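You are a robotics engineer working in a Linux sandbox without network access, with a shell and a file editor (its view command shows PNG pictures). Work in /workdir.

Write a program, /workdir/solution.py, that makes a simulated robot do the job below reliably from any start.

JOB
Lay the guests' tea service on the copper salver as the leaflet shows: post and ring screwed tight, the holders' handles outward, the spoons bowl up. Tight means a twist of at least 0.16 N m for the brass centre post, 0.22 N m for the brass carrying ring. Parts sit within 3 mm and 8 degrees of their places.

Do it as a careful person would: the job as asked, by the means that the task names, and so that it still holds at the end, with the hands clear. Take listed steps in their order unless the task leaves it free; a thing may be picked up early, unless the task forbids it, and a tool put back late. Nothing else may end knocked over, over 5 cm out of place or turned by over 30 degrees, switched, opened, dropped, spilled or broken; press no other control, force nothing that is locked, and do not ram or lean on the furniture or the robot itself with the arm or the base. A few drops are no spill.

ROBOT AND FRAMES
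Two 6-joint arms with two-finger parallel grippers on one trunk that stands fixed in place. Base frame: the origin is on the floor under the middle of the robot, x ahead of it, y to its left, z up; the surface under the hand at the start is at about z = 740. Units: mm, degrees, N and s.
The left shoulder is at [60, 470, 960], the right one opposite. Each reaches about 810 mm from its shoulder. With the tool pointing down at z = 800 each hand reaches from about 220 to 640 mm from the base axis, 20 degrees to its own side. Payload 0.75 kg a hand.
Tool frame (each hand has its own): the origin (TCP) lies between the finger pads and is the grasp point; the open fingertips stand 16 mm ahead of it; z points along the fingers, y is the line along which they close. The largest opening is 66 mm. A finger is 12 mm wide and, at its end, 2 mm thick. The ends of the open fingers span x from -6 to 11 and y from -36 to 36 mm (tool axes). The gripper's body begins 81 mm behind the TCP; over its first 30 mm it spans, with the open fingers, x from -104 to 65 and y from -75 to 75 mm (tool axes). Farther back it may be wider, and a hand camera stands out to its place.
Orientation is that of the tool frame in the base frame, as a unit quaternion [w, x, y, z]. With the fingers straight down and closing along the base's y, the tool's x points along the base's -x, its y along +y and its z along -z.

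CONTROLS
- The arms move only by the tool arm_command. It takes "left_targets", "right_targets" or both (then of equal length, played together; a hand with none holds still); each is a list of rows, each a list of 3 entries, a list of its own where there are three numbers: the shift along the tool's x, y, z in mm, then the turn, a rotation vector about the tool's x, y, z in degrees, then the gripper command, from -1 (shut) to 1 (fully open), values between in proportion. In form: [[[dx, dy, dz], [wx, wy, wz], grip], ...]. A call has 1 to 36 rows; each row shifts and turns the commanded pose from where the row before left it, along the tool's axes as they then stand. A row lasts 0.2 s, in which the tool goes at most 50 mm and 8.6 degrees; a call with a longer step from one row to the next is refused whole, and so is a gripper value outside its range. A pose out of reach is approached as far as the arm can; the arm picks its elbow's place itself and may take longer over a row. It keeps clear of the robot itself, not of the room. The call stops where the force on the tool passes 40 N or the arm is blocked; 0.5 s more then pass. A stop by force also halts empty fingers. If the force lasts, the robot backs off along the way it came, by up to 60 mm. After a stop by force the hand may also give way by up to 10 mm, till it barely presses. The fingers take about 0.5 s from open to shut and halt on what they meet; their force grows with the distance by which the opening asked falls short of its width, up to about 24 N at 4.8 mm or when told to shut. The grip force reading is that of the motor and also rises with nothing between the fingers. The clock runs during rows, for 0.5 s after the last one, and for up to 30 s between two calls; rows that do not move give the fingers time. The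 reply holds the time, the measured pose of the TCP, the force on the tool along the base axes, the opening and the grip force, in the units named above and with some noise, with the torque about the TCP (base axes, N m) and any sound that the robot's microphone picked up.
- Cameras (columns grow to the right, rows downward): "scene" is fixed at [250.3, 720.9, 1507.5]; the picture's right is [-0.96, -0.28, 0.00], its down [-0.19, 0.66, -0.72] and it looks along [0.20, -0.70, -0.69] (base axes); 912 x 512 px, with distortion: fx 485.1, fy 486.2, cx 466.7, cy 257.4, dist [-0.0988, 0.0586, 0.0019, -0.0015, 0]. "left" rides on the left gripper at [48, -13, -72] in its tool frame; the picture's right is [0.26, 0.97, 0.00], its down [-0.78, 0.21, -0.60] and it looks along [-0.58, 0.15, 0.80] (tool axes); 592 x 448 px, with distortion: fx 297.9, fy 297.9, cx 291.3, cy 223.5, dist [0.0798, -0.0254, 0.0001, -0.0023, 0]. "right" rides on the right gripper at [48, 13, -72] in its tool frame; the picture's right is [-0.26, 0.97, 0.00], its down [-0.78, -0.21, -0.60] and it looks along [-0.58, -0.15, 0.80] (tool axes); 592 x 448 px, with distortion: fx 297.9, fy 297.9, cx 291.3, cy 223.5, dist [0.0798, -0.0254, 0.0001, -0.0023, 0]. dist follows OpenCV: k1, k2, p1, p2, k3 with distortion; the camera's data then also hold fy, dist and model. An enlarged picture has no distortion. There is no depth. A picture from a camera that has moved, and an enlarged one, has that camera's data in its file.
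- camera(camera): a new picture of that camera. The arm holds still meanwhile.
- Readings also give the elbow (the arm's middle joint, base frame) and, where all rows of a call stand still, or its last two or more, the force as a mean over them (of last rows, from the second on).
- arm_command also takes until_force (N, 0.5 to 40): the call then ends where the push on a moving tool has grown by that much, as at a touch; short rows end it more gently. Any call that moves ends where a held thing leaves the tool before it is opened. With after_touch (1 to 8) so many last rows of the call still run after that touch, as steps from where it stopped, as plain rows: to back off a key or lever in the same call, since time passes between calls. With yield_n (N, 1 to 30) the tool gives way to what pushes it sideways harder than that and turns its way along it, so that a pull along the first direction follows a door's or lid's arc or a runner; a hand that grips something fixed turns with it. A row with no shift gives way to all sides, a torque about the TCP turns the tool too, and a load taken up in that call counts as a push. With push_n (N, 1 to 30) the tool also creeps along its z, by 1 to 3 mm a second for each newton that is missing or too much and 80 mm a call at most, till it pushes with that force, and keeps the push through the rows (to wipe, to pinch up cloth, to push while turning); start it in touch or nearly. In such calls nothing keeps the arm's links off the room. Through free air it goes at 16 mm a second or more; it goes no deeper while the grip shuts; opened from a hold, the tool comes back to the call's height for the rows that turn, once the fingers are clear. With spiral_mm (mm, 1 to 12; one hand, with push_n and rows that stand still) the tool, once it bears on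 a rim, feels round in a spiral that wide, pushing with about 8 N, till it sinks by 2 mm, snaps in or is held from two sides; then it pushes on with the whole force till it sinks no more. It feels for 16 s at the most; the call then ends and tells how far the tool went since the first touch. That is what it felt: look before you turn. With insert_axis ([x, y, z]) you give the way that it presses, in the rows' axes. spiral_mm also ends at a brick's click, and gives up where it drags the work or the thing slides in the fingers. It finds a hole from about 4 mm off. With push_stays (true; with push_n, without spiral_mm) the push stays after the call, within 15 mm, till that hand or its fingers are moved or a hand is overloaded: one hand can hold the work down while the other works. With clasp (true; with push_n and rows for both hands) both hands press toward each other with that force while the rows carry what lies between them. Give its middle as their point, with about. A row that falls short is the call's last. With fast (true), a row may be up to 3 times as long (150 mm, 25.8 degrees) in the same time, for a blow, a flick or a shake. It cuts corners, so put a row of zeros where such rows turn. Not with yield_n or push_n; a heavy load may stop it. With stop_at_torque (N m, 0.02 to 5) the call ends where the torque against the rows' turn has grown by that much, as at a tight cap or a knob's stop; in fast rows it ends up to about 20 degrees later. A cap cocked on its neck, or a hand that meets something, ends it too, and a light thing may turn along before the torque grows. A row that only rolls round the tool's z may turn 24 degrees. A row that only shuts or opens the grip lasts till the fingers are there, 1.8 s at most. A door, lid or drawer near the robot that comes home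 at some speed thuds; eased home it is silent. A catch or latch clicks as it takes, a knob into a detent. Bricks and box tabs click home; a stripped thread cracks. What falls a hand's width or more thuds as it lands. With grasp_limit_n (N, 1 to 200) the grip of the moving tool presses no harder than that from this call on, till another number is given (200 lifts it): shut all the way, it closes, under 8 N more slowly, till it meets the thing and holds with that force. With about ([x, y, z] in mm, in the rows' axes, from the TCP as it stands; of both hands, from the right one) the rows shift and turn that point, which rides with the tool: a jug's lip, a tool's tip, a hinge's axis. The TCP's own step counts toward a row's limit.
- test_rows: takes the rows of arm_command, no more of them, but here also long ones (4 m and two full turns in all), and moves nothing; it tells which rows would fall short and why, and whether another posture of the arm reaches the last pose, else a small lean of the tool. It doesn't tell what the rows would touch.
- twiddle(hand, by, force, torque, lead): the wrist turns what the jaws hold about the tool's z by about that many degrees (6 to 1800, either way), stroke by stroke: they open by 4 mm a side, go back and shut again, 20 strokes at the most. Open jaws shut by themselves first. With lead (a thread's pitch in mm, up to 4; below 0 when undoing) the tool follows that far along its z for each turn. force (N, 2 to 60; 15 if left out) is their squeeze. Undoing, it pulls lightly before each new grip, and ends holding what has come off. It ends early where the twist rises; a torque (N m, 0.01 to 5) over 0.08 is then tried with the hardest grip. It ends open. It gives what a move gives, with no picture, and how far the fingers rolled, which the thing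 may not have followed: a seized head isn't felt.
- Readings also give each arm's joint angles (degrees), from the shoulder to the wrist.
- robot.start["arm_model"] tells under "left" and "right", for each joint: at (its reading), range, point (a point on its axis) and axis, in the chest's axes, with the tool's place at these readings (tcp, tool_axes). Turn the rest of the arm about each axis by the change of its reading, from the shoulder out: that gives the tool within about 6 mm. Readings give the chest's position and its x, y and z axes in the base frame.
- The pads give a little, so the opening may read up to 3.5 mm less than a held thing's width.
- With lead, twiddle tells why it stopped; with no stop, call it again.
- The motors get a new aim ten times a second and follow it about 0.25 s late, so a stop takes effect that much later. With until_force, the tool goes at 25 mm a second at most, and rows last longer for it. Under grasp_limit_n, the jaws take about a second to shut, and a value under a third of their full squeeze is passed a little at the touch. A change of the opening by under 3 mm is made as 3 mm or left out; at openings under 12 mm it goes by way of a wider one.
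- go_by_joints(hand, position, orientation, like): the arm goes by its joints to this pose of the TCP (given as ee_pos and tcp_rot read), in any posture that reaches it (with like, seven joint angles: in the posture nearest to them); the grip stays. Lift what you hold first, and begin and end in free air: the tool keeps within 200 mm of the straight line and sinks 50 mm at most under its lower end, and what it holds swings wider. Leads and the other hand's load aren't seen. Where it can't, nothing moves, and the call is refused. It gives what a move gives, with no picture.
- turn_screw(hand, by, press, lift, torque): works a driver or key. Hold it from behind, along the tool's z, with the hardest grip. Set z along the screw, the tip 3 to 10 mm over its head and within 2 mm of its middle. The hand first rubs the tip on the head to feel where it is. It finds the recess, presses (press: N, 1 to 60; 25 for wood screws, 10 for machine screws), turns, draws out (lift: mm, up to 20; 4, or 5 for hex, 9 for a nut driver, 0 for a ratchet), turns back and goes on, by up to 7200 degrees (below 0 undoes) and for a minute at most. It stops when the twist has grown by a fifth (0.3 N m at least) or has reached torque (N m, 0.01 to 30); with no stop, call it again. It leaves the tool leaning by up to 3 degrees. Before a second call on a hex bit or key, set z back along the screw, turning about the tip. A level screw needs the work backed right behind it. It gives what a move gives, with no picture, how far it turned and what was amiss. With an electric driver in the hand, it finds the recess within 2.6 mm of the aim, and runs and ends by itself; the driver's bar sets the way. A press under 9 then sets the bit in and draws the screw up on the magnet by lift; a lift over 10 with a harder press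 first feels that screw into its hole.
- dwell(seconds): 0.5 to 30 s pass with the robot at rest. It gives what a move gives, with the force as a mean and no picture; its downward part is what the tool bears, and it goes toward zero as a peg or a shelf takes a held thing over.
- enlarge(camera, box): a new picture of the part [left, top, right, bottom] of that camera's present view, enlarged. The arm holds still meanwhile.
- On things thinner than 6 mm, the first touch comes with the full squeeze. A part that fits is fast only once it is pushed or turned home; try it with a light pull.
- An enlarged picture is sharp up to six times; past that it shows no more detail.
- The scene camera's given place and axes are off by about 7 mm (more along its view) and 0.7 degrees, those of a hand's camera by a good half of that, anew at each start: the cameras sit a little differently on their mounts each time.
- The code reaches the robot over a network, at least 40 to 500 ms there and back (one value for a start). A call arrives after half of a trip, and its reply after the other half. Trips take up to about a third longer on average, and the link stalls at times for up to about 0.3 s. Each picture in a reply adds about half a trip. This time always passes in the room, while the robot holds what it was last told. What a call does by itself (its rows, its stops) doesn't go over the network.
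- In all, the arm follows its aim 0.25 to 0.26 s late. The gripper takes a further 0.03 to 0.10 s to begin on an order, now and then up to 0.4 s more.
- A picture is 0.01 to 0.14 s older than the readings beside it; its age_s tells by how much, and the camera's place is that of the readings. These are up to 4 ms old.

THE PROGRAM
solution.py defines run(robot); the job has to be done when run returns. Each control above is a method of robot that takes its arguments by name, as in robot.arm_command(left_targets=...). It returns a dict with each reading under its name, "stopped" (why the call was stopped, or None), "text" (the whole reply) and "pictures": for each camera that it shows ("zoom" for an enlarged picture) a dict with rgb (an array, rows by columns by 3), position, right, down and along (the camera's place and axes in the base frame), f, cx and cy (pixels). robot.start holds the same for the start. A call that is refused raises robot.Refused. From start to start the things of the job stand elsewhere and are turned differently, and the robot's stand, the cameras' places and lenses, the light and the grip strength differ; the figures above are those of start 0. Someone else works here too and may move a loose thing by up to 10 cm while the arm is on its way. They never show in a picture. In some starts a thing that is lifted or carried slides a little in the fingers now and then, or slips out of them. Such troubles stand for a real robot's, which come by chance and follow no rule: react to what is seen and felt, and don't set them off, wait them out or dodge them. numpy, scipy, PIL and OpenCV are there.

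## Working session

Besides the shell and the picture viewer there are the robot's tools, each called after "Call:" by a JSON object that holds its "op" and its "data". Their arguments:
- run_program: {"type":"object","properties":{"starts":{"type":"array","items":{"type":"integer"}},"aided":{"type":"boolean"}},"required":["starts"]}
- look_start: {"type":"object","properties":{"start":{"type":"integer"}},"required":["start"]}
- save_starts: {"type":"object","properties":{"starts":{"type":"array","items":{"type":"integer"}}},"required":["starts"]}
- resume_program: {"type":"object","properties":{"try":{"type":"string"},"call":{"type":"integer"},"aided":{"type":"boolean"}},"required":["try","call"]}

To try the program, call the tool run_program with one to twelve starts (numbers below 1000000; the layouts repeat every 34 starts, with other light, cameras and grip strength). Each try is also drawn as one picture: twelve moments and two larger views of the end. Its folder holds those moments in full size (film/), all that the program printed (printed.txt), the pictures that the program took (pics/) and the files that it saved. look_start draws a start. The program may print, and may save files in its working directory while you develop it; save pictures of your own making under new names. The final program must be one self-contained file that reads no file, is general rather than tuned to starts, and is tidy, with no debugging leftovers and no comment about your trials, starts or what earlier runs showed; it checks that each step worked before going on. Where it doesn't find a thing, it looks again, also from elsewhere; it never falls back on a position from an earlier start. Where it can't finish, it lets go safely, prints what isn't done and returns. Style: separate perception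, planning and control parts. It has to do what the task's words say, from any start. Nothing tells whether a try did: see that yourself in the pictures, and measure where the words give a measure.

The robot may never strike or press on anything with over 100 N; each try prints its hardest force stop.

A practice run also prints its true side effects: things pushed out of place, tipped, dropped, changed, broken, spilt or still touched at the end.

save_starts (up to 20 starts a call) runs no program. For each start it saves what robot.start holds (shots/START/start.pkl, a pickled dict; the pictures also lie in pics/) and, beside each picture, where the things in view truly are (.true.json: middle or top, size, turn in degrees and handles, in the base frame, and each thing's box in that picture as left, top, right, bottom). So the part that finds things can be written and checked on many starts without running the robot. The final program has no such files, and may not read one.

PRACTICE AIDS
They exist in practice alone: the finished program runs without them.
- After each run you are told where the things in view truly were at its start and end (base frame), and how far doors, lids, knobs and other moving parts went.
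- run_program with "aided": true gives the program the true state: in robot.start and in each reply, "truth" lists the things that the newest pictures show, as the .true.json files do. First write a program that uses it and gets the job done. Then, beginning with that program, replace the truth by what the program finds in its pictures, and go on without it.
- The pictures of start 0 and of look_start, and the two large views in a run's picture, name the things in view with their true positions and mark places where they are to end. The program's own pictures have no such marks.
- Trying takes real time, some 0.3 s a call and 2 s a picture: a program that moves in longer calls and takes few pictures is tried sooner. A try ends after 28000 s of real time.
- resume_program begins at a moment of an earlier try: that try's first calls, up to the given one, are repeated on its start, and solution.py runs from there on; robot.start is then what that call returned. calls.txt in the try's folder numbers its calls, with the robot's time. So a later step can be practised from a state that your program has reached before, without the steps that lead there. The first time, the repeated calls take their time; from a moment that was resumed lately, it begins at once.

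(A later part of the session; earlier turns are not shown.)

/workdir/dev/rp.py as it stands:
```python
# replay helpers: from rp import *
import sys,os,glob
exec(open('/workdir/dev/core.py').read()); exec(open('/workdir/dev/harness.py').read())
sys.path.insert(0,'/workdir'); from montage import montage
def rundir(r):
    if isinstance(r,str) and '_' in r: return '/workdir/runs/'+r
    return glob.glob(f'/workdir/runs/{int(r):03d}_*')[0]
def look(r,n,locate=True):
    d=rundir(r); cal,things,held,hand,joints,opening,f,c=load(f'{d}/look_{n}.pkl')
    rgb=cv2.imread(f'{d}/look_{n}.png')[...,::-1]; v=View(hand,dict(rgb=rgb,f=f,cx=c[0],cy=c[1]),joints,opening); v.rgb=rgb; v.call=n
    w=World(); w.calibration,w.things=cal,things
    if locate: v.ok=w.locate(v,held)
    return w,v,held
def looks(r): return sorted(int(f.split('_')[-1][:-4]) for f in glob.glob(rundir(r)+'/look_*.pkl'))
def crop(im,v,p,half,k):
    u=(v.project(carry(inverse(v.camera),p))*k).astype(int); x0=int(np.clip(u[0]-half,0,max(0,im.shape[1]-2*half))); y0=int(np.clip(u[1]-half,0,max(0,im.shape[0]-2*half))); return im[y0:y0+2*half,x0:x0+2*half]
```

```bash
cd /workdir; cat src/e_control.py
```

```text
# ======================================================================================================================
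# Control
# ======================================================================================================================

ROW_TIME, MOST_ROWS = 0.2, 36
BRISK, STEADY, SLOW = 190.0, 70.0, 22.0     # speeds of the tool in mm/s; a turn counts by the arc at TURN_RADIUS
TURN_RADIUS = 300.0
TCP = np.zeros(3)


class Setback(Exception):
    """A step has not gone as planned."""


class Arm:
    """One arm, whose soft joints sag under their load and come to rest anywhere in a band about their aim.

    The aim therefore leads each joint by the edge of that band in its direction of travel. `reading` and `aim` are in
    the motors' terms, `joints` and `tool` in those of the room.
    """

    SAG = np.array([0, 0.15, 0.118, 0.65, 0.3, 0]) * DEG            # for each N m of load
    PLAY = np.array([0.15, 0.17, 0.33, 0.15, 0.18, 0.17]) * DEG     # half the band without a load
    DRAG = np.array([0, 0.085, 0, 0, 0, 0]) * DEG                   # what each N m of load adds to that
    STIR = 0.025 * DEG          # the least change of a joint that is asked for
    JERK = 0.35 * DEG           # the wrist's joints can't make smaller steps than this

    def __init__(self, robot, hand, calibration):
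        self.robot, self.hand, self.calibration = robot, hand, calibration
        self.signs = np.where([True, False, False, True, False, True], -SIDE[hand], 1)
        self.aim, self.command, self.trim, self.opening = None, None, np.eye(4), FULL_OPENING
        self.note(robot.start)

    def note(self, reply):
        """Takes the readings of a reply. The joint angles are coarse, so the tool's pose is used to refine them."""
        self.readings = {key[len(self.hand) + 1:]: value for key, value in reply.items() if key.startswith(self.hand)}
        self.gap, self.stopped = self.readings["finger_gap"], reply["stopped"]
        coarse = np.array(self.readings["joint angles"])[[0, 1, 3, 4, 5, 6]] * DEG * self.signs
        tool = tool_pose(self.hand, coarse)
        spin = Rotation.from_quat(np.roll(self.readings["tcp_rot"], -1)) * Rotation.from_matrix(tool[:3, :3]).inv()
        weights = 1 / np.r_[np.full(3, 0.12), np.full(3, 0.06 * DEG), np.full(6, 0.03 * DEG)]
        rates = np.vstack([jacobian(self.hand, coarse, tool[:3, 3]), np.eye(6)]) * weights[:, None]
        errors = np.r_[self.readings["ee_pos"] - tool[:3, 3], spin.as_rotvec(), np.zeros(6)] * weights
        self.reading = coarse + np.linalg.lstsq(rates, errors, rcond=None)[0]

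    @property
    def joints(self):
        return self.reading + self.calibration.joint_errors(self.hand, self.reading)

    @property
    def tool(self):
        return self.trim @ tool_pose(self.hand, self.joints)

    def picture(self):
        picture = self.robot.enlarge(camera=self.hand, box=[0, 0, 592, 448])["pictures"]["zoom"]
        return View(self.hand, picture, self.reading, self.gap)

    def agree_with(self, view):
        """Takes the view's word for where the tool is, as long as the arm stays near."""
        self.trim = view.tool @ inverse(tool_pose(self.hand, self.joints))

    def anchor(self):
        """Makes the aim known again, by an absolute move to where the arm stands."""
        aim = self.aim_for(self.reading)
        pose = tool_pose(self.hand, aim)
        self.note(self.robot.go_by_joints(
            hand=self.hand, position=pose[:3, 3].tolist(), like=self.readings["joint angles"],
            orientation=np.roll(Rotation.from_matrix(pose[:3, :3]).as_quat(), 1).tolist()))
        self.aim, self.command = aim, pose

    def send(self, aims):
        """Commands the joint angles, a row for each. The robot takes rounded rows, so each makes up for the last."""
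        if self.aim is None:
            self.anchor()
        for first in range(0, len(aims), MOST_ROWS):
            part, rows = np.array(aims[first:first + MOST_ROWS]), []
            for pose in tool_pose(self.hand, part):
                step = to_step(inverse(self.command) @ pose)
                rows.append([step[:3].round(1).tolist(), (step[3:] / DEG).round(2).tolist(),
                             float(2 * self.opening / FULL_OPENING - 1)])
                self.command = self.command @ to_pose(np.r_[rows[-1][0], np.multiply(rows[-1][1], DEG)])
            self.note(self.robot.arm_command(**{f"{self.hand}_targets": rows}))
            self.aim = None if self.stopped else part[-1]
            if self.stopped:
                raise Setback(f"the {self.hand} arm was stopped: {self.stopped}")

    def aim_for(self, reading, lead=0.0):
        """The aim at which the joints stand at the reading: in the middle of their bands, or so many half bands on."""
        torques = weight_torques(self.hand, reading)
        return reading - self.SAG * torques + lead * (self.PLAY + self.DRAG * np.abs(torques))

    def follow(self, way, speed, pressing=False, urge=1.0):
        """Moves along a way of joint angles, easing in and out; `urge` scales the lead of the aims.

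        Unless it is pressing on something, the arm ends with its aims in the middle of their bands, where the joints
        don't creep.
        """
        way = np.vstack([self.joints, way])
        tools = tool_pose(self.hand, way)
        steps = to_step(inverse(tools[:-1]) @ tools[1:])
        travel = np.r_[0, np.cumsum(np.maximum(norm(steps[:, :3]), TURN_RADIUS * norm(steps[:, 3:])))]
        ramp = 3 if travel[-1] > 4 * speed * ROW_TIME else 1
        count = int(travel[-1] / (speed * ROW_TIME)) + ramp
        pace = np.minimum(np.minimum(np.arange(count), np.arange(count)[::-1]) + 1, ramp)
        way = np.column_stack([np.interp(travel[-1] * np.cumsum(pace) / pace.sum(), travel, joint) for joint in way.T])
        reached, headings, aims = self.reading, np.zeros(6), []
        for goal in way - self.calibration.joint_errors(self.hand, way - self.joints + self.reading):
            moving = np.abs(goal - reached) > self.STIR
            headings, reached = np.where(moving, np.sign(goal - reached), headings), np.where(moving, goal, reached)
            aims.append(self.aim_for(reached, urge * headings))
        self.send(aims if pressing else aims + [aims[-1], self.aim_for(reached)])

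    def way_along(self, tools, point=TCP, stiffness=JERK):
        """Joint angles that take a point of the tool along with the poses.

        A joint of the wrist that would move less than `stiffness` stays, and the arm makes up for it.
        """
        tools = inverse(self.trim) @ tools
        way = np.unwrap(np.vstack([self.joints, joints_for(self.hand, within_reach(self.hand, tools, point)[0])]), axis=0)[1:]
        if not np.isfinite(way).all():
            raise Setback(f"the {self.hand} arm can't reach")
        still = 3 + np.flatnonzero(np.abs(way - self.joints).max(0)[3:] < stiffness)
        way[:, still] = self.joints[still]
        for joints, goal in zip(way, carry(tools, point)):
            for _ in range(2):
                at = carry(tool_pose(self.hand, joints), point)
                joints[:3] += np.linalg.solve(jacobian(self.hand, joints, at)[:3, :3], goal - at)
        return way

    def slide(self, tool, speed=STEADY, point=TCP, stiffness=JERK, pressing=False):
        """Moves straight to a pose of the tool."""
        count = int(norm(tool[:3, 3] - self.tool[:3, 3]) / 4) + 3
        self.follow(self.way_along(between(self.tool, tool, count)[1:], point, stiffness), speed, pressing)

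    def settle(self, tool, point=TCP, tolerances=(0.7, 1.2, 0.7)):
        """Brings a point of the tool to its place by the waist, shoulder and elbow, each to within its tolerance.

        The shoulder moves on its own, as it shakes the other joints loose.
        """
        urge, asked = np.ones(6), np.zeros(6)
        for _ in range(10):
            change = self.way_along(tool[None], point, np.inf)[0] - self.joints
            levers = norm(jacobian(self.hand, self.joints, carry(self.tool, point))[:3, :3].T)
            due = np.abs(change[:3]) * levers > tolerances
            if not due.any():
                return
            urge += np.clip(0.5 * change * np.sign(asked) / (self.aim_for(self.reading, 1) - self.aim_for(self.reading)), -0.2, 0.2)
            asked = change * np.r_[[0, 1, 0] if due[1] else due, 0, 0, 0]
            self.follow(self.joints + asked, SLOW, urge=urge)

    def dip(self, tool, point, beyond):
        """Lowers a point of the tool onto its place, and `beyond` it, by the shoulder alone, which is the truest way."""
        self.settle(tool, point, (0.35, np.inf, 0.45))
        goal = self.joints
        goal[1] = (self.way_along(tool[None], point, np.inf)[0, 1]
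                   + beyond / norm((carry(tool, point) - SHOULDER[self.hand])[:2]))
        self.follow(goal, SLOW, pressing=True)

    def twist(self, axis, angle, press):
        """Turns the tool clockwise about the upright through a point, pressing `press` down. Returns the torque."""
        spins = np.linspace(0, -angle, int(angle / (8 * DEG)) + 2)[1:]
        tools = shift(z=-press) @ turned_about(axis, spins[:, None] * UP) @ self.tool
        self.follow(self.way_along(tools, stiffness=2 * DEG), BRISK, pressing=True)
        return self.readings["torque"][2]

    def roll(self, angle):
        """Rolls the free hand about its own axis."""
        rolls = np.linspace(0, angle, int(abs(angle) / (22 * DEG)) + 2)[1:]
        self.send(self.aim + np.outer(rolls, np.eye(6)[5]))

    def relax(self):
        """Stops pressing on whatever the hand touches."""
        self.send([self.aim_for(self.reading)])

    def set_opening(self, opening):
        self.opening = opening
        self.send([self.aim_for(self.reading) if self.aim is None else self.aim])
```

```bash
cd /workdir; cat src/f_job.py; cat dev/harness.py; cat dev/x4.py; cat build.py
```

```text
# ======================================================================================================================
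# The job
# ======================================================================================================================

SEARCH_AREA = np.array([[-200.0, -445.0], [262.0, 485.0]])      # in the mat's frame
TIGHT = {POST: 0.38, RING: 0.43}        # N m as the motors reckon it, with a margin for their friction
THREAD_DEPTH, THREAD_TURNS = 5.0, 4 * 2 * np.pi         # from where a thread takes hold to where it is home
PRESS = 2.5                             # how far the aim passes a thing's seat as it is set down


def alike(one, other, distance, angle):
    step = to_step(inverse(one) @ other)
    return norm(step[:3]) < distance and norm(step[3:]) < angle


def pointing_down(hand, x, y, z):
    return joints_for(hand, shift(x, y, z) @ turn(Y, np.pi))


class Job:
    """One arm works at a time, while the other waits aside. `held` is the working hand's thing and its pose in it."""

    def __init__(self, robot):
        self.world = World()
        self.arms = {hand: Arm(robot, hand, self.world.calibration) for hand in SIDE}
        self.arm, self.held, self.unseen, self.penalties = None, None, 890.0, {}

    # Moving and looking

    def clutter(self, without=None):
        return Clutter(self.world, without, self.unseen)

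    def go(self, joints):
        """Takes the working arm, with what it holds, over everything to the joint angles."""
        arm = self.arm
        load = carry(self.held[1], self.held[0].kind.skin) if self.held else np.zeros((0, 3))
        legs = plan_route(self.clutter(), arm.hand, arm.joints, joints, arm.gap, load)
        if legs is None:
            raise Setback(f"the {arm.hand} arm finds no free way")
        arm.trim = np.eye(4)
        for leg, speed in zip(legs, (BRISK, BRISK, STEADY)):
            if np.ptp(leg, axis=0).max() > 0.3 * DEG:
                arm.follow(leg, speed)

    def park(self):
        self.arm.opening = FULL_OPENING
        self.go(pointing_down(self.arm.hand, 300, 600 * SIDE[self.arm.hand], 1060))

    def use(self, hand):
        if self.arm is not self.arms[hand]:
            self.park()
            self.arm = self.arms[hand]

    def look(self):
        view = self.arm.picture()
        view.located = self.world.locate(view, self.held and (self.held[0].kind, self.held[1]))
        self.arm.agree_with(view)
        return view

    def find_salver(self):
        """Calibrates each hand's camera on its fingers, and its arm on the salver."""
        self.arm = self.arms["right"]
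        for hand, lanes in (("left", (170, 280, 60, 220)), ("right", (-60, 30, -150, -10))):
            self.use(hand)
            mounted, views = False, 0
            for i, lane in enumerate(2 * lanes):
                self.go(pointing_down(hand, 260 + 50 * (i // 4), lane, 1010))
                view = self.arm.picture()
                mounted = mounted or self.world.calibration.fit_mount(view)
                if mounted and self.world.locate(view):
                    self.world.views.append(view)
                    views += 1
                if views == 2:
                    break
            else:
                raise Setback("the salver isn't to be seen")
            self.scan(*SEARCH_AREA, [hand])

    def scan(self, low, high, hands, distances=(220, 340)):
        """Takes views of a region of the mat's frame, till they show each spot about twice."""
        for hand in hands:
            for _ in range(8):
                x, y = grid(np.arange(low[0], high[0], 20), np.arange(low[1], high[1], 20))
                spots = carry(self.world.calibration.mat(), np.column_stack([x, y, 0 * x]))
                needs = 1.4 - sum(coverage(view.hand, view.camera, spots) for view in self.world.views) + 0 * x
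                needs = np.clip(needs, 0, 1) * (spots[:, 1] * SIDE[hand] > 30 * SIDE[hand] - 20) * (spots[:, 0] > 180)
                needs *= np.where(self.world.beyond_mat(spots).max(1) < 30, 1, 0.5)
                if needs.sum() < 0.03 * len(spots):
                    break
                joints, gain = plan_look(self.clutter(), hand, self.arms[hand].joints, spots, needs, self.world.views, distances)
                if gain < 0.015 * len(spots):
                    break
                self.use(hand)
                self.go(joints)
                self.world.views.append(self.look())

    def recognise(self, low, high):
        world = self.world
        for socket in world.calibration.mat() @ STANDS:
            if all(norm(spoon.pose[:2, 3] - socket[:2, 3]) > 12 for spoon in world.of_kind(SPOON)):
                pose, matches = fit_spoon(world, world.views, socket)
                if support(matches) > FOUND:
                    world.things.append(Thing(SPOON, pose))
        spots = busy_spots(world, world.views, low, high)
        spots = spots[norm(spots[:, :2] - world.calibration.salver()[:2, 3]) > SALVER_RADIUS + 8]
        for kind, lean in ((HOLDER, 0), (DISH, 0), (LID, 0), (GLASS, 0), (POST, 0), (RING, 0), (RING, 99), (GLASS, 86)):
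            detect(world, world.views, kind, lean, spots)

    # Handling

    def sight(self, thing):
        """Looks at a thing from where the hand stands, and corrects its pose. Returns whether it is there."""
        view = self.look()
        if thing.kind is SPOON and tilt_of(thing.pose) < 20 * DEG:
            pose, matches = fit_spoon(self.world, [view], shift(*thing.pose[:3, 3]), thing)
        else:
            pose, matches = refine(self.world, [view], thing.kind, thing.pose, thing)
        if support(matches) > FOUND:
            thing.pose = pose
        return support(matches) > FOUND

    def reach(self, tool):
        return joints_for(self.arm.hand, within_reach(self.arm.hand, tool)[0])

    def grip_for(self, plan, near=None):
        grip = plan_grip(self.world, plan, self.penalties.get((plan.thing, plan.hand), 0), near)
        if grip is None:
            raise Setback(f"there is no grip on the {plan.thing.kind.name}")
        return grasps_of(plan.thing.kind)[grip[0]], grip[1]

    def take(self, plan):
        """Picks up the plan's thing and returns the grasp."""
        self.use(plan.hand)
        arm, thing = self.arm, plan.thing
        grasp, tool = self.grip_for(plan)
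        for _ in range(3):
            arm.opening = max(grasp.opening, 40)
            self.go(self.reach(tool @ shift(z=-grasp.back)))
            if not self.sight(thing):
                raise Setback(f"the {thing.kind.name} isn't where it was")
            grasp, tool = self.grip_for(plan, tool)
            if alike(arm.tool, tool @ shift(z=-grasp.back), 14, 14 * DEG):
                break
        arm.opening = grasp.opening
        arm.slide(tool @ shift(z=-grasp.back + 8))
        arm.slide(tool @ shift(z=-grasp.depth - 4))
        arm.settle(tool @ shift(z=-grasp.depth - 4), tolerances=(1, 3, 1.5))
        self.grasp(tool)
        in_hand = inverse(arm.tool) @ tool @ inverse(grasp.pose)
        in_hand[1, 3] -= carry(inverse(arm.tool), tool[:3, 3])[1]
        depth = origin_of(self.world, thing).depth
        self.world.things.remove(thing)
        self.world.views.clear()
        thing.place, self.held = None, (thing, in_hand)
        self.check_grip(grasp)
        arm.slide(shift(z=depth + HOVER) @ arm.tool)
        return grasp

    def grasp(self, tool):
        self.arm.slide(tool, SLOW)
        self.arm.settle(tool)
        self.arm.set_opening(0)

    def check_grip(self, grasp):
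        if not grasp.width - 4.5 < self.arm.gap < grasp.width + 3:
            raise Setback(f"the {self.held[0].kind.name} isn't between the fingers")

    def measure_held(self, grasp):
        """Looks how the thing sits in the hand, and returns the grasp as it is."""
        self.check_grip(grasp)
        thing, in_hand = self.held
        in_hand, matches = fit_held(self.world, self.look(), thing.kind, in_hand)
        if support(matches) > 0.4:
            self.held = thing, in_hand
        return grasp.shifted_to(inverse(self.held[1]))

    def bring(self, grasp, places):
        """Carries the held thing to hover over the first of the places that it can go in; returns it and the pose."""
        arm, tool = self.arm, None
        for _ in range(5):
            grasp = self.measure_held(grasp)
            release = plan_release(self.clutter(), arm.hand, grasp, places(), tool)
            if release is None:
                raise Setback(f"there is no way to put the {self.held[0].kind.name} down")
            place, pose = release
            tool, foot = pose @ grasp.pose, self.held[1][:3, 3]
            hover = within_reach(arm.hand, shift(z=place.depth + HOVER) @ tool, foot)[0]
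            if alike(arm.tool, hover, 7, 4 * DEG):
                break
            if alike(arm.tool, hover, 18, 15 * DEG):
                arm.slide(hover, point=foot)
            else:
                self.go(self.reach(hover))
        return place, pose, grasp

    def lower(self, place, tool):
        """Lowers the held thing into its place, step by step. Returns by how much it stays too high."""
        arm, foot = self.arm, self.held[1][:3, 3]

        def height():
            return (carry(arm.tool, foot) - carry(tool, foot))[2]

        entry = shift(z=max(place.depth - 1, 0)) @ tool
        poised = arm.way_along(entry[None], foot)[0]
        poised[1] -= 8 / norm((carry(entry, foot) - SHOULDER[arm.hand])[:2])
        arm.follow(poised, SLOW)
        goal = max(place.depth - 6, -PRESS)
        arm.dip(entry, foot, max(place.depth - 1, 0) - goal)
        while goal > -PRESS and height() < goal + 3.5:
            goal = max(height() - 10, -PRESS)
            arm.slide(shift(z=goal) @ tool, SLOW, foot, 2 * DEG, pressing=True)
        return height()

    def screw(self, grasp):
        """Screws the held thing home, pressing down so that the salver doesn't turn along."""
        arm, (thing, in_hand), turned, torque = self.arm, self.held, 0.0, 0.0
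        while turned < 2 * THREAD_TURNS:
            axis = carry(arm.tool, in_hand[:3, 3])
            while arm.reading[5] < JOINT_HIGH[5] - 8 * DEG:
                nearly = turned > 0.7 * THREAD_TURNS
                step = min(JOINT_HIGH[5] - arm.reading[5], (6 if torque > 0.15 else 20 if nearly else 110) * DEG)
                torque, turned = arm.twist(axis, step, 4.0 if nearly else 2.5), turned + step
                if torque > TIGHT[thing.kind]:
                    return
            arm.relax()
            arm.set_opening(grasp.opening)
            back = thing.kind.period or arm.reading[5] - JOINT_LOW[5]
            arm.roll(-back)
            self.world.calibration.loosen_salver(1.5)
            self.look()
            seat = places_for(self.world, thing.kind)[0].pose[:3, 3] + UP * THREAD_DEPTH * max(0, 1 - turned / THREAD_TURNS)
            upright = turn(Z, yaw_of(arm.tool) + np.pi) @ turn(Y, np.pi)
            self.grasp(shift(*seat + UP * grasp.pose[2, 3]) @ upright)
            in_hand = inverse(arm.tool) @ shift(*seat) @ upright @ turn(Y, np.pi) @ turn(Z, np.pi / 2)
            self.held = thing, in_hand
            self.check_grip(grasp)
        raise Setback(f"the {thing.kind.name} doesn't get tight")

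    def let_go(self, grasp):
        arm, (thing, in_hand) = self.arm, self.held
        arm.relax()
        thing.pose, self.held = arm.tool @ in_hand, None
        self.world.things.append(thing)
        arm.set_opening(grasp.opening)
        arm.slide(arm.tool @ shift(z=-grasp.back))
        return thing

    def transfer(self, plan, name):
        """Carries out a plan. Returns whether its thing then sits in the place of that name."""
        kind = plan.thing.kind
        grasp = self.take(plan)

        def places():
            own = [] if plan.via else [place for place in places_for(self.world, kind) if place.name == name]
            for place in own:
                if plan.tipping:
                    place.allow_tipping()
            return own + ([plan.via] if plan.via else []) + stopovers(self.world, plan.thing)

        place, pose, grasp = self.bring(grasp, places)
        if self.lower(place, pose @ grasp.pose) > 3 + THREAD_DEPTH * place.threaded:
            raise Setback("caught")
        self.world.calibration.loosen_salver(1.5)
        if place.threaded:
            self.screw(grasp)
        thing = self.let_go(grasp)
        thing.place = place.name
        self.sight(thing)
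        return place.name is not None
# ---------------------------------------------------------------- dev harness
import sys, pickle, time, io, traceback, os
np.set_printoptions(suppress=True, linewidth=220, precision=2)
class _P(pickle.Pickler):
    def persistent_id(s, o):
        if isinstance(o, Kind): return 'kind:' + o.name
        if isinstance(o, Tap): return 'robot'
class _U(pickle.Unpickler):
    def persistent_load(s, i): return s.robot if i == 'robot' else {k.name: k for k in KINDS}[i[5:]]
    def find_class(s, m, n): return globals()[n] if n in ('Job','World','Arm','Thing','Calibration','View','Grasp','Place','Transfer') else super().find_class(m, n)
def dump(o, f):
    for c in (Job, World, Arm, Thing, Calibration, View, Grasp, Place, Transfer):
        c.__module__ = 'devmod'; setattr(sys.modules.setdefault('devmod', type(sys)('devmod')), c.__name__, c)
    with open(f, 'wb') as h: _P(h).dump(o)
def load(f, robot=None):
    u = _U(open(f, 'rb')); u.robot = robot; return u.load()
class Tap:
    def __init__(s, robot): s.robot, s.start, s.Refused, s.n, s.last, s.t, s.verbose = robot, robot.start, robot.Refused, 0, robot.start, 0, False
    def __getattr__(s, name):
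        def call(**k):
            s.n += 1
            r = getattr(s.robot, name)(**k)
            if 'time_s' in r: s.last, s.t = r, r['time_s']
            if r.get('pictures'): s.pic = list(r['pictures'].values())[0]
            if r.get('stopped') or 'sound' in r or 'heard' in r.get('text', '') or s.verbose: log('  !', name, r.get('stopped'), [l for l in r['text'].split('\n') if not l.startswith(('left', 'right', 'chest', 'time'))])
            return r
        return call
TAP = None
def log(*a): print(f'[{TAP.n} {TAP.t:.0f}s {time.process_time():.0f}c]' if TAP else '', *a, flush=True)
def pstr(p): return f'{p[:3,3].round(1)} t{tilt_of(p)/DEG:.1f} y{yaw_of(p)/DEG:.0f}'
def sstr(p): return to_step(p) / [1, 1, 1, DEG, DEG, DEG]
def wrap_fn(owner, name, after=None, before=None):
    f = getattr(owner, name) if owner else globals()[name]
    def g(*a, **k):
        if before: before(*a, **k)
        r = f(*a, **k)
        if after: after(r, *a, **k)
        return r
    setattr(owner, name, g) if owner else globals().__setitem__(name, g)
def overlay(view, rgb, items, k=1.5):
    im = cv2.resize(np.ascontiguousarray(rgb[..., ::-1]), None, fx=k, fy=k, interpolation=cv2.INTER_CUBIC); b = inverse(view.camera)
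    for shape, pose, col in items:
        s = view.visible_edges(shape, b @ pose, [(a, b @ c) for a, c, _ in items if c is not pose], 6 / k)
        for p in view.project(carry(b @ pose, s[:, :3])): cv2.circle(im, tuple((((p + .5) * k - .5) * 16).astype(int).tolist()), 11, col, -1, cv2.LINE_AA, 4)
    return im
def world_items(w): return [(SALVER, w.calibration.salver(), (255, 0, 255)), (MAT, w.calibration.mat(), (255, 0, 255))] + [(t.kind.shape, t.pose, (0, 255, 0)) for t in w.things]
def checkpoint(job, extra=None):
    v, job.world.views = job.world.views, []
    dump((job, extra), f'state_{TAP.n}.pkl'); job.world.views = v; log('checkpoint', TAP.n)
def trace():
    def pic(v, arm):
        v.call = TAP.n; cv2.imwrite(f'look_{TAP.n}.png', TAP.pic['rgb'][..., ::-1])
    wrap_fn(Arm, 'picture', pic)
    def loc(r, w, v, held=None):
        log(' locate', v.hand, r, 'mat', w.calibration.state[32:] / [1, 1, DEG, 1, 1, DEG], 'trim', sstr(inverse(tool_pose(v.hand, v.joints + w.calibration.joint_errors(v.hand, v.joints))) @ v.tool), 'tool', v.tool[:3, 3].round())
    def loc0(w, v, held=None):
        dump((w.calibration, w.things, held, v.hand, v.joints, v.opening, v.focal, v.centre), f'look_{v.call}.pkl')
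    wrap_fn(World, 'locate', loc, loc0)
    wrap_fn(None, 'refine', lambda r, w, vs, kind, pose, *a, **k: log('  refine', kind.name, pstr(r[0]), 'moved', (r[0][:3, 3] - pose[:3, 3]).round(1), 'sup', round(support(r[1]), 2), r[1].round().tolist()))
    wrap_fn(None, 'fit_spoon', lambda r, *a, **k: log('  spoon', pstr(r[0]), 'sup', round(support(r[1]), 2), r[1].round().tolist()))
    wrap_fn(None, 'fit_held', lambda r, w, v, kind, ih: log('  held', kind.name, 'change', sstr(r[0] @ inverse(ih)), 'foot', r[0][:3, 3], pstr(v.tool @ r[0]), 'sup', round(support(r[1]), 2), r[1].round().tolist(), 'gap', v.opening))
    def sl(r, arm, tool, speed=STEADY, point=TCP, *a, **k):
        log('   slide', speed, 'err', carry(arm.tool, point) - carry(tool, point), sstr(inverse(tool) @ arm.tool)[3:], 'F', arm.readings['wrist_force'])
    wrap_fn(Arm, 'slide', sl)
    n0 = [0]
    wrap_fn(Arm, 'settle', lambda r, arm, tool, point=TCP, *a, **k: log('   settle', TAP.n - n0[0], 'err', carry(arm.tool, point) - carry(tool, point)), lambda *a, **k: n0.__setitem__(0, TAP.n))
    wrap_fn(Arm, 'dip', lambda r, arm, tool, point, b: log('   dip err', carry(arm.tool, point) - carry(tool, point), 'F', arm.readings['wrist_force']))
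    wrap_fn(Arm, 'twist', lambda r, arm, ax, ang, p: log('   twist', round(ang / DEG), r, 'roll', round(arm.reading[5] / DEG), arm.tool[:3, 3], 'F', arm.readings['wrist_force'], arm.gap))
    wrap_fn(Job, 'lower', lambda r, *a: log('  LOWER short', round(r, 1)))
    wrap_fn(Arm, 'set_opening', lambda r, arm, o, **k: log('   grip', o, 'gap', arm.gap, arm.readings['grasp_force']))
    wrap_fn(None, 'plan_transfer', lambda r, *a: log('plan', r and (r.thing.kind.name, pstr(r.thing.pose), r.hand, round(r.cost, 1), r.via and r.via.pose[:3, 3])))
    wrap_fn(None, 'plan_grip', lambda r, w, p, *a: log(' grip', r and (r[0], 'w', grasps_of(p.thing.kind)[r[0]].width, r[1][:3, 3], r[1][:3, 2])))
    wrap_fn(None, 'plan_release', lambda r, c, h, g, *a: log(' release', r and (r[0].name, pstr(r[1]), (r[1] @ g.pose)[:3, 2])))
def trace_follow():
    st={}
    def b(arm,way,*a,**k): st['q']=arm.joints; st['r']=arm.reading; st['t']=TAP.t
    def a(r,arm,way,speed,*a,**k):
        g=np.atleast_2d(way)[-1]; log('      f',round(speed),'want',(g-st['q'])/DEG,'err',(arm.joints-g)/DEG)
    wrap_fn(Arm,'follow',a,b)
def run(robot):
    global TAP
    sys.stdout = open('out.txt', 'w'); TAP = Tap(robot); trace()
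    try: main(TAP)
    except Exception: traceback.print_exc(file=sys.stdout)
    log('end')
def rest(job):
    w=job.world
    for kind in KINDS:
        for name in [p.name for p in places_for(w,kind)]:
            for att in range(4):
                if any(t.place==name for t in w.of_kind(kind)): break
                things=[t for t in w.of_kind(kind) if t.place is None]
                if not things or (kind is LID and not any(t.place==name for t in w.of_kind(GLASS))): break
                checkpoint(job)
                plan=plan_transfer(w,things,[p for p in places_for(w,kind) if p.name==name][0],{})
                if plan is None: break
                job.transfer(plan,name)
    job.park()
def main(robot):
    trace_follow()
    s=2 if robot.start['left_ee_pos'][0]<420 else 7
    job,_=load(f'/workdir/runs/013_start{s}/state_208.pkl',robot); w=job.world
    for h in SIDE: job.arms[h]=Arm(robot,h,w.calibration)
    job.arm=job.arms['left']
    w.things=[t for t in w.things if t.middle[0]>200]
    for t in w.of_kind(POST): t.pose=places_for(w,POST)[0].pose
    rest(job)
import sys,glob
parts=sorted(glob.glob('/workdir/src/[a-z]_*.py'))
code=''.join(open(p).read() for p in parts)
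open('/workdir/dev/core.py','w').write(code)
if len(sys.argv)>1:
    if sys.argv[1]=='final': open('/workdir/solution.py','w').write(code)
    else: open('/workdir/solution.py','w').write(code+'\n\n'+open('/workdir/dev/harness.py').read()+'\n\n'+(open(sys.argv[1]).read() if sys.argv[1]!='dev' else ''))
```

```bash
cd /workdir; grep -v ' f ' runs/021_start2/out.txt | sed -n 1,175p | cut -c1-190; ls runs/021_start2 | head -50
```

```text
[0 0s 0c] checkpoint 0
[0 0s 1c] plan ('dish', '[253.2 -76.7 750.7] t0.6 y0', 'left', np.float64(0.1), None)
[0 0s 1c]  grip (np.int64(9), 'w', array(18), array([254.89, -79.63, 785.62]), array([-0.01,  0.01, -1.  ]))
[4 474s 1c]  locate left True mat [385.02 119.37   0.13   0.8   -3.44  -0.05] trim [ 0.08  0.34  0.06  0.   -0.03 -0.04] tool [256. -80. 826.]
[4 474s 1c]   refine dish [253.2 -79.  751.9] t0.3 y2 moved [ 0.  -2.3  1.2] sup 0.72 [[297.0, 407.0]]
[4 474s 1c]  grip (np.int64(9), 'w', array(18), array([254.84, -81.39, 786.87]), array([-0.  , -0.01, -1.  ]))
[5 475s 1c]    slide 70.0 err [ 0.36 -0.26 -0.29] [-0.25 -0.08  0.  ] F [3.4, -10.4, 0.4]
[6 476s 1c]    slide 70.0 err [ 0.83 -1.15  7.54] [-0.14 -0.48 -0.  ] F [-2.9, 10.1, 0.5]
[7 478s 1c]    settle 1 err [ 0.22  0.87 -1.62]
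[8 480s 1c]    slide 22.0 err [-0.04  0.63 -0.2 ] [-0.19  0.1  -0.01] F [-0.9, 2.9, -1.3]
[13 486s 1c]    settle 5 err [ 0.18 -0.07 -0.36]
[14 487s 1c]    grip 0 gap 17.0 33.3
[15 488s 1c]    slide 70.0 err [-0.3   0.16 -0.66] [-0.01  0.14  0.03] F [1.4, -4.2, -1.5]
[16 488s 2c]  locate left True mat [385.01 119.37   0.14   0.8   -3.47  -0.05] trim [ 0.14  0.26 -0.05 -0.02  0.   -0.02] tool [254. -81. 798.]
[16 488s 2c]   held dish change [0.71 0.35 0.46 0.63 0.44 0.64] foot [ 3.49 -0.1  35.01] [252.5 -77.8 762.9] t0.9 y31 sup 0.78 [[290.0, 368.0]] gap 17.0
[16 488s 2c]  release (0, '[385.8 115.9 844. ] t0.0 y0', array([ 0.01, -0.01, -1.  ]))
[20 495s 2c]  locate left True mat [385.02 119.37   0.13   1.    -3.38  -0.05] trim [-0.28 -1.01 -0.42  0.01  0.02 -0.03] tool [384. 113. 935.]
[20 495s 2c]   held dish change [0.   0.04 0.04 0.08 0.01 0.09] foot [ 3.49 -0.1  35.05] [384.5 116.6 900.1] t0.3 y-0 sup 0.73 [[273.0, 368.0]] gap 17.0
[20 495s 2c]  release (0, '[386. 116. 844.] t0.0 y0', array([ 0.02, -0.01, -1.  ]))
[29 506s 2c]    settle 8 err [ 0.63 -0.61  4.95]
[30 508s 2c]    dip err [-0.33  0.51 -5.71] F [-1.7, 1.9, 0.1]
[31 509s 2c]    slide 22.0 err [ 0.12  0.23 -0.62] [0.59 1.21 0.09] F [-4.4, 3.7, -1.1]
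[32 510s 2c]    slide 22.0 err [-0.34 -0.01 -0.6 ] [-0.11  0.25  0.01] F [6.1, -7.3, -1.8]
[33 511s 2c]    slide 22.0 err [-0.94  0.58 -1.4 ] [0.64 1.1  0.11] F [-2.8, 3.6, -0.2]
[34 512s 2c]    slide 22.0 err [ 0.1  -0.04  3.06] [-0.2   0.12  0.07] F [3.9, -5.9, 0.7]
[34 512s 2c]   LOWER short 0.6
[36 514s 2c]    grip 34.0 gap 34.0 0.0
[37 516s 2c]    slide 70.0 err [-0.14 -0.31 -0.65] [-0.11  0.01  0.08] F [2.7, -2.9, 0.5]
[38 516s 3c]  locate left True mat [385.02 119.37   0.13   1.73  -2.96   0.06] trim [ 0.09 -0.29 -0.71 -0.01  0.05  0.06] tool [386. 113. 919.]
[38 516s 3c]   refine dish [386.9 116.9 843.6] t0.7 y5 moved [ 0.7 -0.1 -0.9] sup 0.62 [[244.0, 391.0]]
[38 516s 3c] checkpoint 38
[38 516s 4c] plan ('ring', '[380.6 -81.  752.1] t0.8 y87', 'right', np.float64(4.0), array([260.46, -23.82, 752.  ]))
[39 522s 5c]  grip (np.int64(47), 'w', array(40.2), array([380.42, -80.55, 789.14]), array([ 0.01, -0.01, -1.  ]))
[43 531s 5c]  locate right True mat [384.95 119.26   0.12   1.67  -2.82   0.02] trim [-0.3   0.03 -0.73 -0.03 -0.14  0.03] tool [380. -80. 837.]
[43 531s 5c]   refine ring [379.1 -80.5 749. ] t0.3 y90 moved [-1.5  0.6 -3.2] sup 0.75 [[125.0, 163.0]]
[43 531s 5c]  grip (np.int64(47), 'w', array(40.2), array([378.9 , -80.33, 785.96]), array([ 0., -0., -1.]))
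[44 533s 5c]    slide 70.0 err [-0.56  0.02  0.01] [-0.12  0.14 -0.18] F [0.5, 0.0, 0.0]
[45 534s 5c]    slide 70.0 err [ 0.06 -0.07  0.19] [-0.08  0.17 -0.15] F [0.5, 0.5, 0.1]
[45 534s 5c]    settle 0 err [ 0.06 -0.07  0.19]
[46 537s 5c]    slide 22.0 err [-0.53  0.22  0.3 ] [-0.11  0.11 -0.2 ] F [0.4, 0.7, -0.6]
[46 537s 5c]    settle 0 err [-0.53  0.22  0.3 ]
[47 538s 5c]    grip 0 gap 37.5 32.9
[48 540s 5c]    slide 70.0 err [ 0.02 -0.9  -2.2 ] [-0.13  0.03 -0.04] F [2.7, 3.4, -1.4]
[49 540s 5c]  locate right True mat [384.88 119.17   0.11   1.66  -2.75   0.01] trim [-0.42  0.4  -0.79 -0.05 -0.14  0.01] tool [378. -82. 796.]
[49 540s 5c]   held ring change [ 0.66 -0.01 -2.17  0.19 -0.08 -0.37] foot [ 1.04 -0.21 35.21] [379.5 -81.7 761. ] t0.3 y90 sup 0.72 [[155.0, 212.0]] gap 37.5
[49 540s 5c]  release (None, '[260.5 -23.8 752. ] t0.0 y0', array([-0.01, -0.  , -1.  ]))
[53 548s 6c]  locate right True mat [384.84 119.15   0.12   1.93  -2.81  -0.02] trim [-0.02 -0.9   1.02  0.01  0.05  0.17] tool [262. -22. 798.]
[53 548s 6c]   held ring change [-0.63 -0.26  0.85  0.07  0.19  0.64] foot [ 0.53 -0.5  36.06] [262.  -22.9 762.3] t0.2 y-1 sup 0.73 [[159.0, 215.0]] gap 37.5
[53 548s 6c]  release (None, '[260.5 -23.8 752. ] t0.0 y0', array([-0.01, -0.  , -1.  ]))
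[58 555s 6c]    settle 4 err [1.48 2.8  7.16]
[59 556s 6c]    dip err [ 0.65  0.83 -1.23] F [-0.5, 0.5, 1.8]
[59 556s 6c]   LOWER short -1.2
[61 558s 6c]    grip 56.2 gap 56.4 0.1
[62 560s 6c]    slide 70.0 err [ 0.07 -0.84  0.45] [-0.05  0.14  0.05] F [0.1, -1.7, -0.5]
[63 560s 6c]  locate right True mat [384.79 119.06   0.11   2.69  -2.61  -0.06] trim [ 0.2  -0.85  0.14  0.03  0.08  0.13] tool [261. -24. 835.]
[63 560s 6c]   refine ring [261.1 -24.3 750.8] t0.1 y1 moved [ 0.1 -1.2  0.1] sup 0.8 [[138.0, 170.0]]
[63 560s 6c] checkpoint 63
[63 560s 7c] plan ('ring', '[261.1 -24.3 750.8] t0.1 y1', 'left', np.float64(0.0), None)
[65 568s 7c]  grip (np.int64(9), 'w', array(40.2), array([261.18, -24.28, 787.82]), array([-0., -0., -1.]))
[68 575s 8c]  locate left True mat [384.77 119.13   0.11   2.64  -2.68  -0.04] trim [ 0.01  0.69 -0.41 -0.07  0.01 -0.02] tool [262. -24. 836.]
[68 575s 8c]   refine ring [261.1 -25.6 750.9] t0.4 y1 moved [ 0.  -1.4  0.1] sup 0.66 [[117.0, 172.0]]
[68 575s 8c]  grip (np.int64(9), 'w', array(40.2), array([260.93, -25.44, 787.89]), array([ 0.01, -0.  , -1.  ]))
[69 576s 8c]    slide 70.0 err [ 0.7  -0.11  2.28] [ 0.04 -0.07 -0.02] F [-1.0, 2.8, -0.8]
[70 578s 8c]    slide 70.0 err [0.43 0.65 1.12] [-0.01 -0.11  0.13] F [0.1, 0.7, -0.5]
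[70 578s 8c]    settle 0 err [0.43 0.65 1.12]
[71 580s 8c]    slide 22.0 err [-0.01  0.73 -0.54] [-0.11  0.09  0.2 ] F [1.4, -3.6, -0.9]
[72 582s 8c]    settle 1 err [ 0.52  0.12 -0.48]
[73 583s 8c]    grip 0 gap 37.8 32.8
[74 584s 8c]    slide 70.0 err [-0.18  0.44 -0.73] [-0.07  0.04  0.04] F [2.4, -6.8, -1.1]
[75 584s 8c]  locate left True mat [384.76 119.21   0.12   2.6   -2.55  -0.03] trim [-0.19  0.74 -0.46 -0.06  0.05 -0.05] tool [261. -25. 799.]
[75 584s 8c]   held ring change [-0.24  0.24 -0.42  0.03  0.33  0.66] foot [-0.67  0.13 36.31] [261.6 -25.3 762.7] t0.4 y1 sup 0.7 [[158.0, 220.0]] gap 37.8
[75 584s 8c]  release (0, '[387.4 116.7 878. ] t0.0 y0', array([ 0., -0., -1.]))
[79 591s 8c]  locate left True mat [384.78 119.2    0.12   2.37  -2.64   0.03] trim [ 0.59  0.29 -0.69  0.11  0.04  0.03] tool [388. 118. 938.]
[79 591s 9c]   held ring change [ 0.75  0.11 -0.81  0.38 -0.09 -0.22] foot [ 0.02  0.01 35.5 ] [388.3 117.8 902.8] t0.4 y0 sup 0.73 [[162.0, 218.0]] gap 37.8
[79 591s 9c]  release (0, '[387.2 116.6 878. ] t0.0 y0', array([ 0.01, -0.  , -1.  ]))
[82 596s 9c]    settle 2 err [ 0.71 -0.74  8.51]
[83 597s 9c]    dip err [-0.3   0.42 -3.78] F [-0.3, 1.9, 3.6]
[84 598s 9c]    slide 22.0 err [ 0.27 -0.48  4.15] [-0.02  0.09  0.19] F [-1.0, -0.2, 10.5]
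[84 598s 9c]   LOWER short 1.6
[85 602s 9c]    twist 110 0.07 roll 150 [386.8  116.21 913.82] F [-3.0, 3.6, 5.2] 36.7
[86 603s 9c]    twist 16 0.09 roll 166 [386.77 116.18 913.83] F [-5.8, 6.8, 2.5] 36.7
[88 605s 9c]    grip 56.2 gap 56.7 0.0
[90 607s 9c]  locate left True mat [384.78 119.18   0.12   2.44  -2.32   0.15] trim [ 0.18  0.72 -0.05 -0.1   0.01 -0.06] tool [386. 117. 914.]
[91 609s 9c]    slide 22.0 err [-0.61  0.16  0.07] [-0.44 -0.02 -0.05] F [-2.1, 2.6, -1.8]
[94 613s 9c]    settle 3 err [ 0.02 -0.13  0.91]
[95 614s 9c]    grip 0 gap 38.3 32.6
[96 618s 9c]    twist 110 0.05 roll 96 [386.15 117.36 917.67] F [2.2, -2.1, -6.0] 38.1
[97 621s 9c]    twist 70 0.07 roll 166 [386.55 117.25 917.17] F [-3.1, 2.9, 4.8] 38.1
[99 623s 9c]    grip 56.2 gap 55.9 0.1
[101 625s 9c]  locate left True mat [384.79 119.17   0.12   2.25  -1.36  -0.16] trim [-0.05  0.68 -0.21 -0.09 -0.03 -0.08] tool [387. 117. 918.]
[102 627s 9c]    slide 22.0 err [ 0.23 -1.07  0.81] [-0.05 -0.15  0.03] F [1.8, -1.0, -0.4]
[103 628s 9c]    settle 1 err [-0.13 -0.54  0.81]
[104 630s 9c]    grip 0 gap 38.1 33.5
[105 634s 9c]    twist 110 0.02 roll 97 [386.03 117.81 917.67] F [2.6, -3.3, -5.6] 38.1
[106 637s 9c]    twist 69 0.05 roll 166 [386.25 118.16 917.07] F [-3.0, 2.1, 4.7] 37.8
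[108 639s 9c]    grip 56.2 gap 55.9 0.0
[110 641s 10c]  locate left True mat [384.8  119.16   0.12   1.7   -0.67  -0.49] trim [ 0.08  0.6  -0.07 -0.09  0.01 -0.04] tool [386. 118. 917.]
[111 643s 10c]    slide 22.0 err [ 0.56 -0.76 -1.82] [-0.25 -0.15 -0.06] F [2.5, -2.9, -1.1]
[113 645s 10c]    settle 2 err [ 0.16 -0.14 -0.56]
[114 646s 10c]    grip 0 gap 37.8 32.9
[115 650s 10c]    twist 110 0.03 roll 96 [385.6  118.   916.07] F [3.0, -4.3, -3.6] 37.8
[116 653s 10c]    twist 70 0.05 roll 166 [385.55 118.22 915.72] F [3.0, -4.7, -1.9] 37.8
[118 655s 10c]    grip 56.2 gap 55.6 0.0
[120 657s 10c]  locate left True mat [384.8  119.15   0.12   1.59  -0.51  -0.52] trim [ 0.24  0.68 -0.14 -0.06  0.01 -0.1 ] tool [385. 118. 916.]
[121 659s 10c]    slide 22.0 err [-0.85  0.21  0.9 ] [-0.1  -0.06 -0.18] F [-0.7, -0.6, -0.9]
[123 661s 10c]    settle 2 err [-0.14 -0.34 -0.35]
[124 663s 10c]    grip 0 gap 37.8 32.7
[125 667s 11c]    twist 110 0.07 roll 97 [385.7  118.44 915.48] F [3.6, -5.8, -1.7] 37.8
[126 670s 11c]    twist 69 0.05 roll 166 [386.06 118.59 915.04] F [0.9, -3.0, 7.7] 37.8
[128 672s 11c]    grip 56.2 gap 56.7 0.0
[130 674s 11c]  locate left True mat [384.81 119.14   0.12   1.56  -0.27  -0.6 ] trim [ 0.19  0.52 -0.08 -0.09  0.02 -0.05] tool [386. 119. 915.]
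[131 676s 11c]    slide 22.0 err [ 0.05 -0.75 -0.15] [-0.33 -0.1   0.03] F [0.1, 0.5, -0.9]
[132 677s 11c]    settle 1 err [-0.24 -0.37 -0.56]
[133 678s 11c]    grip 0 gap 37.8 33.0
[134 682s 11c]    twist 110 0.05 roll 96 [385.66 118.66 914.51] F [3.9, -6.3, -2.6] 37.8
[135 685s 11c]    twist 70 0.07 roll 166 [385.76 118.67 913.94] F [0.7, -2.8, 7.5] 37.5
[137 687s 11c]    grip 56.2 gap 56.4 0.0
[139 689s 11c]  locate left True mat [384.81 119.14   0.12   1.34  -0.03  -0.71] trim [ 0.06  0.43 -0.17 -0.08 -0.01 -0.02] tool [386. 119. 914.]
[140 691s 11c]    slide 22.0 err [-0.64 -0.88  0.29] [-0.07  0.05  0.22] F [0.6, -0.9, -0.6]
[141 692s 11c]    settle 1 err [ 0.27 -0.12  0.29]
[142 694s 11c]    grip 0 gap 38.1 33.2
[143 695s 11c]    twist 20 0.06 roll 6 [386.09 118.55 914.41] F [-2.6, 2.2, 4.5] 37.5
[144 696s 11c]    twist 20 0.04 roll 26 [386.05 118.24 914.11] F [-1.3, 1.8, 7.2] 37.5
[145 697s 11c]    twist 20 0.07 roll 46 [385.91 118.11 912.82] F [1.4, -1.6, 8.1] 37.3
[146 698s 11c]    twist 20 0.1 roll 65 [385.63 118.18 912.54] F [5.1, -5.9, 2.9] 37.0
[147 700s 11c]    twist 20 0.07 roll 84 [385.55 118.2  912.51] F [3.2, -2.9, -0.9] 37.0
[148 701s 11c]    twist 20 0.0 roll 104 [385.4  118.43 912.45] F [1.2, -2.6, -0.1] 37.0
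[149 702s 11c]    twist 20 0.07 roll 123 [385.31 118.92 912.44] F [4.8, -6.3, 2.2] 37.0
[150 703s 11c]    twist 20 0.03 roll 143 [385.71 118.66 911.35] F [-0.1, 0.1, 8.0] 36.7
[151 705s 11c]    twist 20 0.08 roll 162 [385.85 118.8  911.23] F [-0.9, 0.6, 8.7] 36.7
[153 706s 11c]    grip 56.2 gap 56.7 0.0
[155 709s 11c]  locate left True mat [384.82 119.13   0.12   1.46   0.17  -0.86] trim [ 0.05  0.46 -0.12 -0.07 -0.03 -0.04] tool [386. 119. 911.]
[156 710s 11c]    slide 22.0 err [ 0.33 -0.35  0.08] [-0.31 -0.18  0.01] F [1.8, -2.7, 0.1]
[157 711s 11c]    settle 1 err [ 0.28 -0.23  0.07]
[158 713s 11c]    grip 0 gap 37.5 32.9
[159 714s 11c]    twist 20 -0.01 roll 2 [386.27 118.16 912.36] F [-0.7, 0.9, 4.5] 36.2
[160 716s 11c]   ! arm_command stopped in row 3 (left hand): the held thing left the tool; the commanded pose is now the measured one ['stopped in row 3 (left hand): the held thing left the 
Traceback (most recent call last):
  File "solution.py", line 1964, in run
    try: main(TAP)
         ~~~~^^^^^
  File "solution.py", line 1990, in main
    rest(job)
    ~~~~^^^^^
  File "solution.py", line 1980, in rest
    job.transfer(plan,name)
    ~~~~~~~~~~~~^^^^^^^^^^^
  File "solution.py", line 1875, in transfer
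    self.screw(grasp)
    ~~~~~~~~~~^^^^^^^
  File "solution.py", line 1832, in screw
    torque, turned = arm.twist(axis, step, 4.0 if nearly else 2.5), turned + step
                     ~~~~~~~~~^^^^^^^^^^^^^^^^^^^^^^^^^^^^^^^^^^^^
  File "solution.py", line 1917, in g
    r = f(*a, **k)
  File "solution.py", line 1594, in twist
    self.follow(self.way_along(tools, stiffness=2 * DEG), BRISK, pressing=True)
    ~~~~~~~~~~~^^^^^^^^^^^^^^^^^^^^^^^^^^^^^^^^^^^^^^^^^^^^^^^^^^^^^^^^^^^^^^^^
  File "solution.py", line 1917, in g
    r = f(*a, **k)
  File "solution.py", line 1542, in follow
    self.send(aims if pressing else aims + [aims[-1], self.aim_for(reached)])
    ~~~~~~~~~^^^^^^^^^^^^^^^^^^^^^^^^^^^^^^^^^^^^^^^^^^^^^^^^^^^^^^^^^^^^^^^^
  File "solution.py", line 1516, in send
    raise Setback(f"the {self.hand} arm was stopped: {self.stopped}")
<run_path>.Setback: the left arm was stopped: stopped in row 3 (left hand): the held thing left the tool; the commanded pose is now the measured one
[160 716s 11c] end
calls.txt
film
film.png
look_101.pkl
look_101.png
look_110.pkl
look_110.png
look_120.pkl
look_120.png
look_130.pkl
look_130.png
look_139.pkl
look_139.png
look_155.pkl
look_155.png
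look_16.pkl
look_16.png
look_20.pkl
look_20.png
look_38.pkl
look_38.png
look_4.pkl
look_4.png
look_43.pkl
look_43.png
look_49.pkl
look_49.png
look_53.pkl
look_53.png
look_63.pkl
look_63.png
look_68.pkl
look_68.png
look_75.pkl
look_75.png
look_79.pkl
look_79.png
look_90.pkl
look_90.png
out.txt
pics
printed.txt
solution.py
state_0.pkl
state_38.pkl
state_63.pkl
```

```bash
cd /workdir; cat dev/show.py; K=1.3 C=3 python3 dev/show.py 021_start2 90 110 130 139 155 79; cat runs/021_start2/printed.txt | tail -30 | cut -c1-600; ls runs/021_start2/film
```

```text
from rp import *
r=sys.argv[1]; ims=[]; k=float(os.environ.get('K',1.3))
for n in sys.argv[2:]:
    w,v,held=look(r,int(n)); items=world_items(w)
    if held:
        ih,m=fit_held(w,v,*held); items.append((held[0].shape,v.tool@ih,(0,255,255))); print(n,'held',round(support(m),2))
    im=overlay(v,v.rgb,[] if os.environ.get('RAW') else items,k); cv2.putText(im,n,(5,25),0,.9,(0,0,255),2); ims.append(im)
montage(ims,'/workdir/v/m.png',int(os.environ.get('C',2)))
90 held 0.64
110 held 0.72
130 held 0.69
139 held 0.68
155 held 0.7
79 held 0.73
00_467s.png
01_494s.png
02_522s.png
03_522s.png
04_550s.png
05_580s.png
06_611s.png
07_644s.png
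08_678s.png
09_678s.png
10_714s.png
11_716s.png
```

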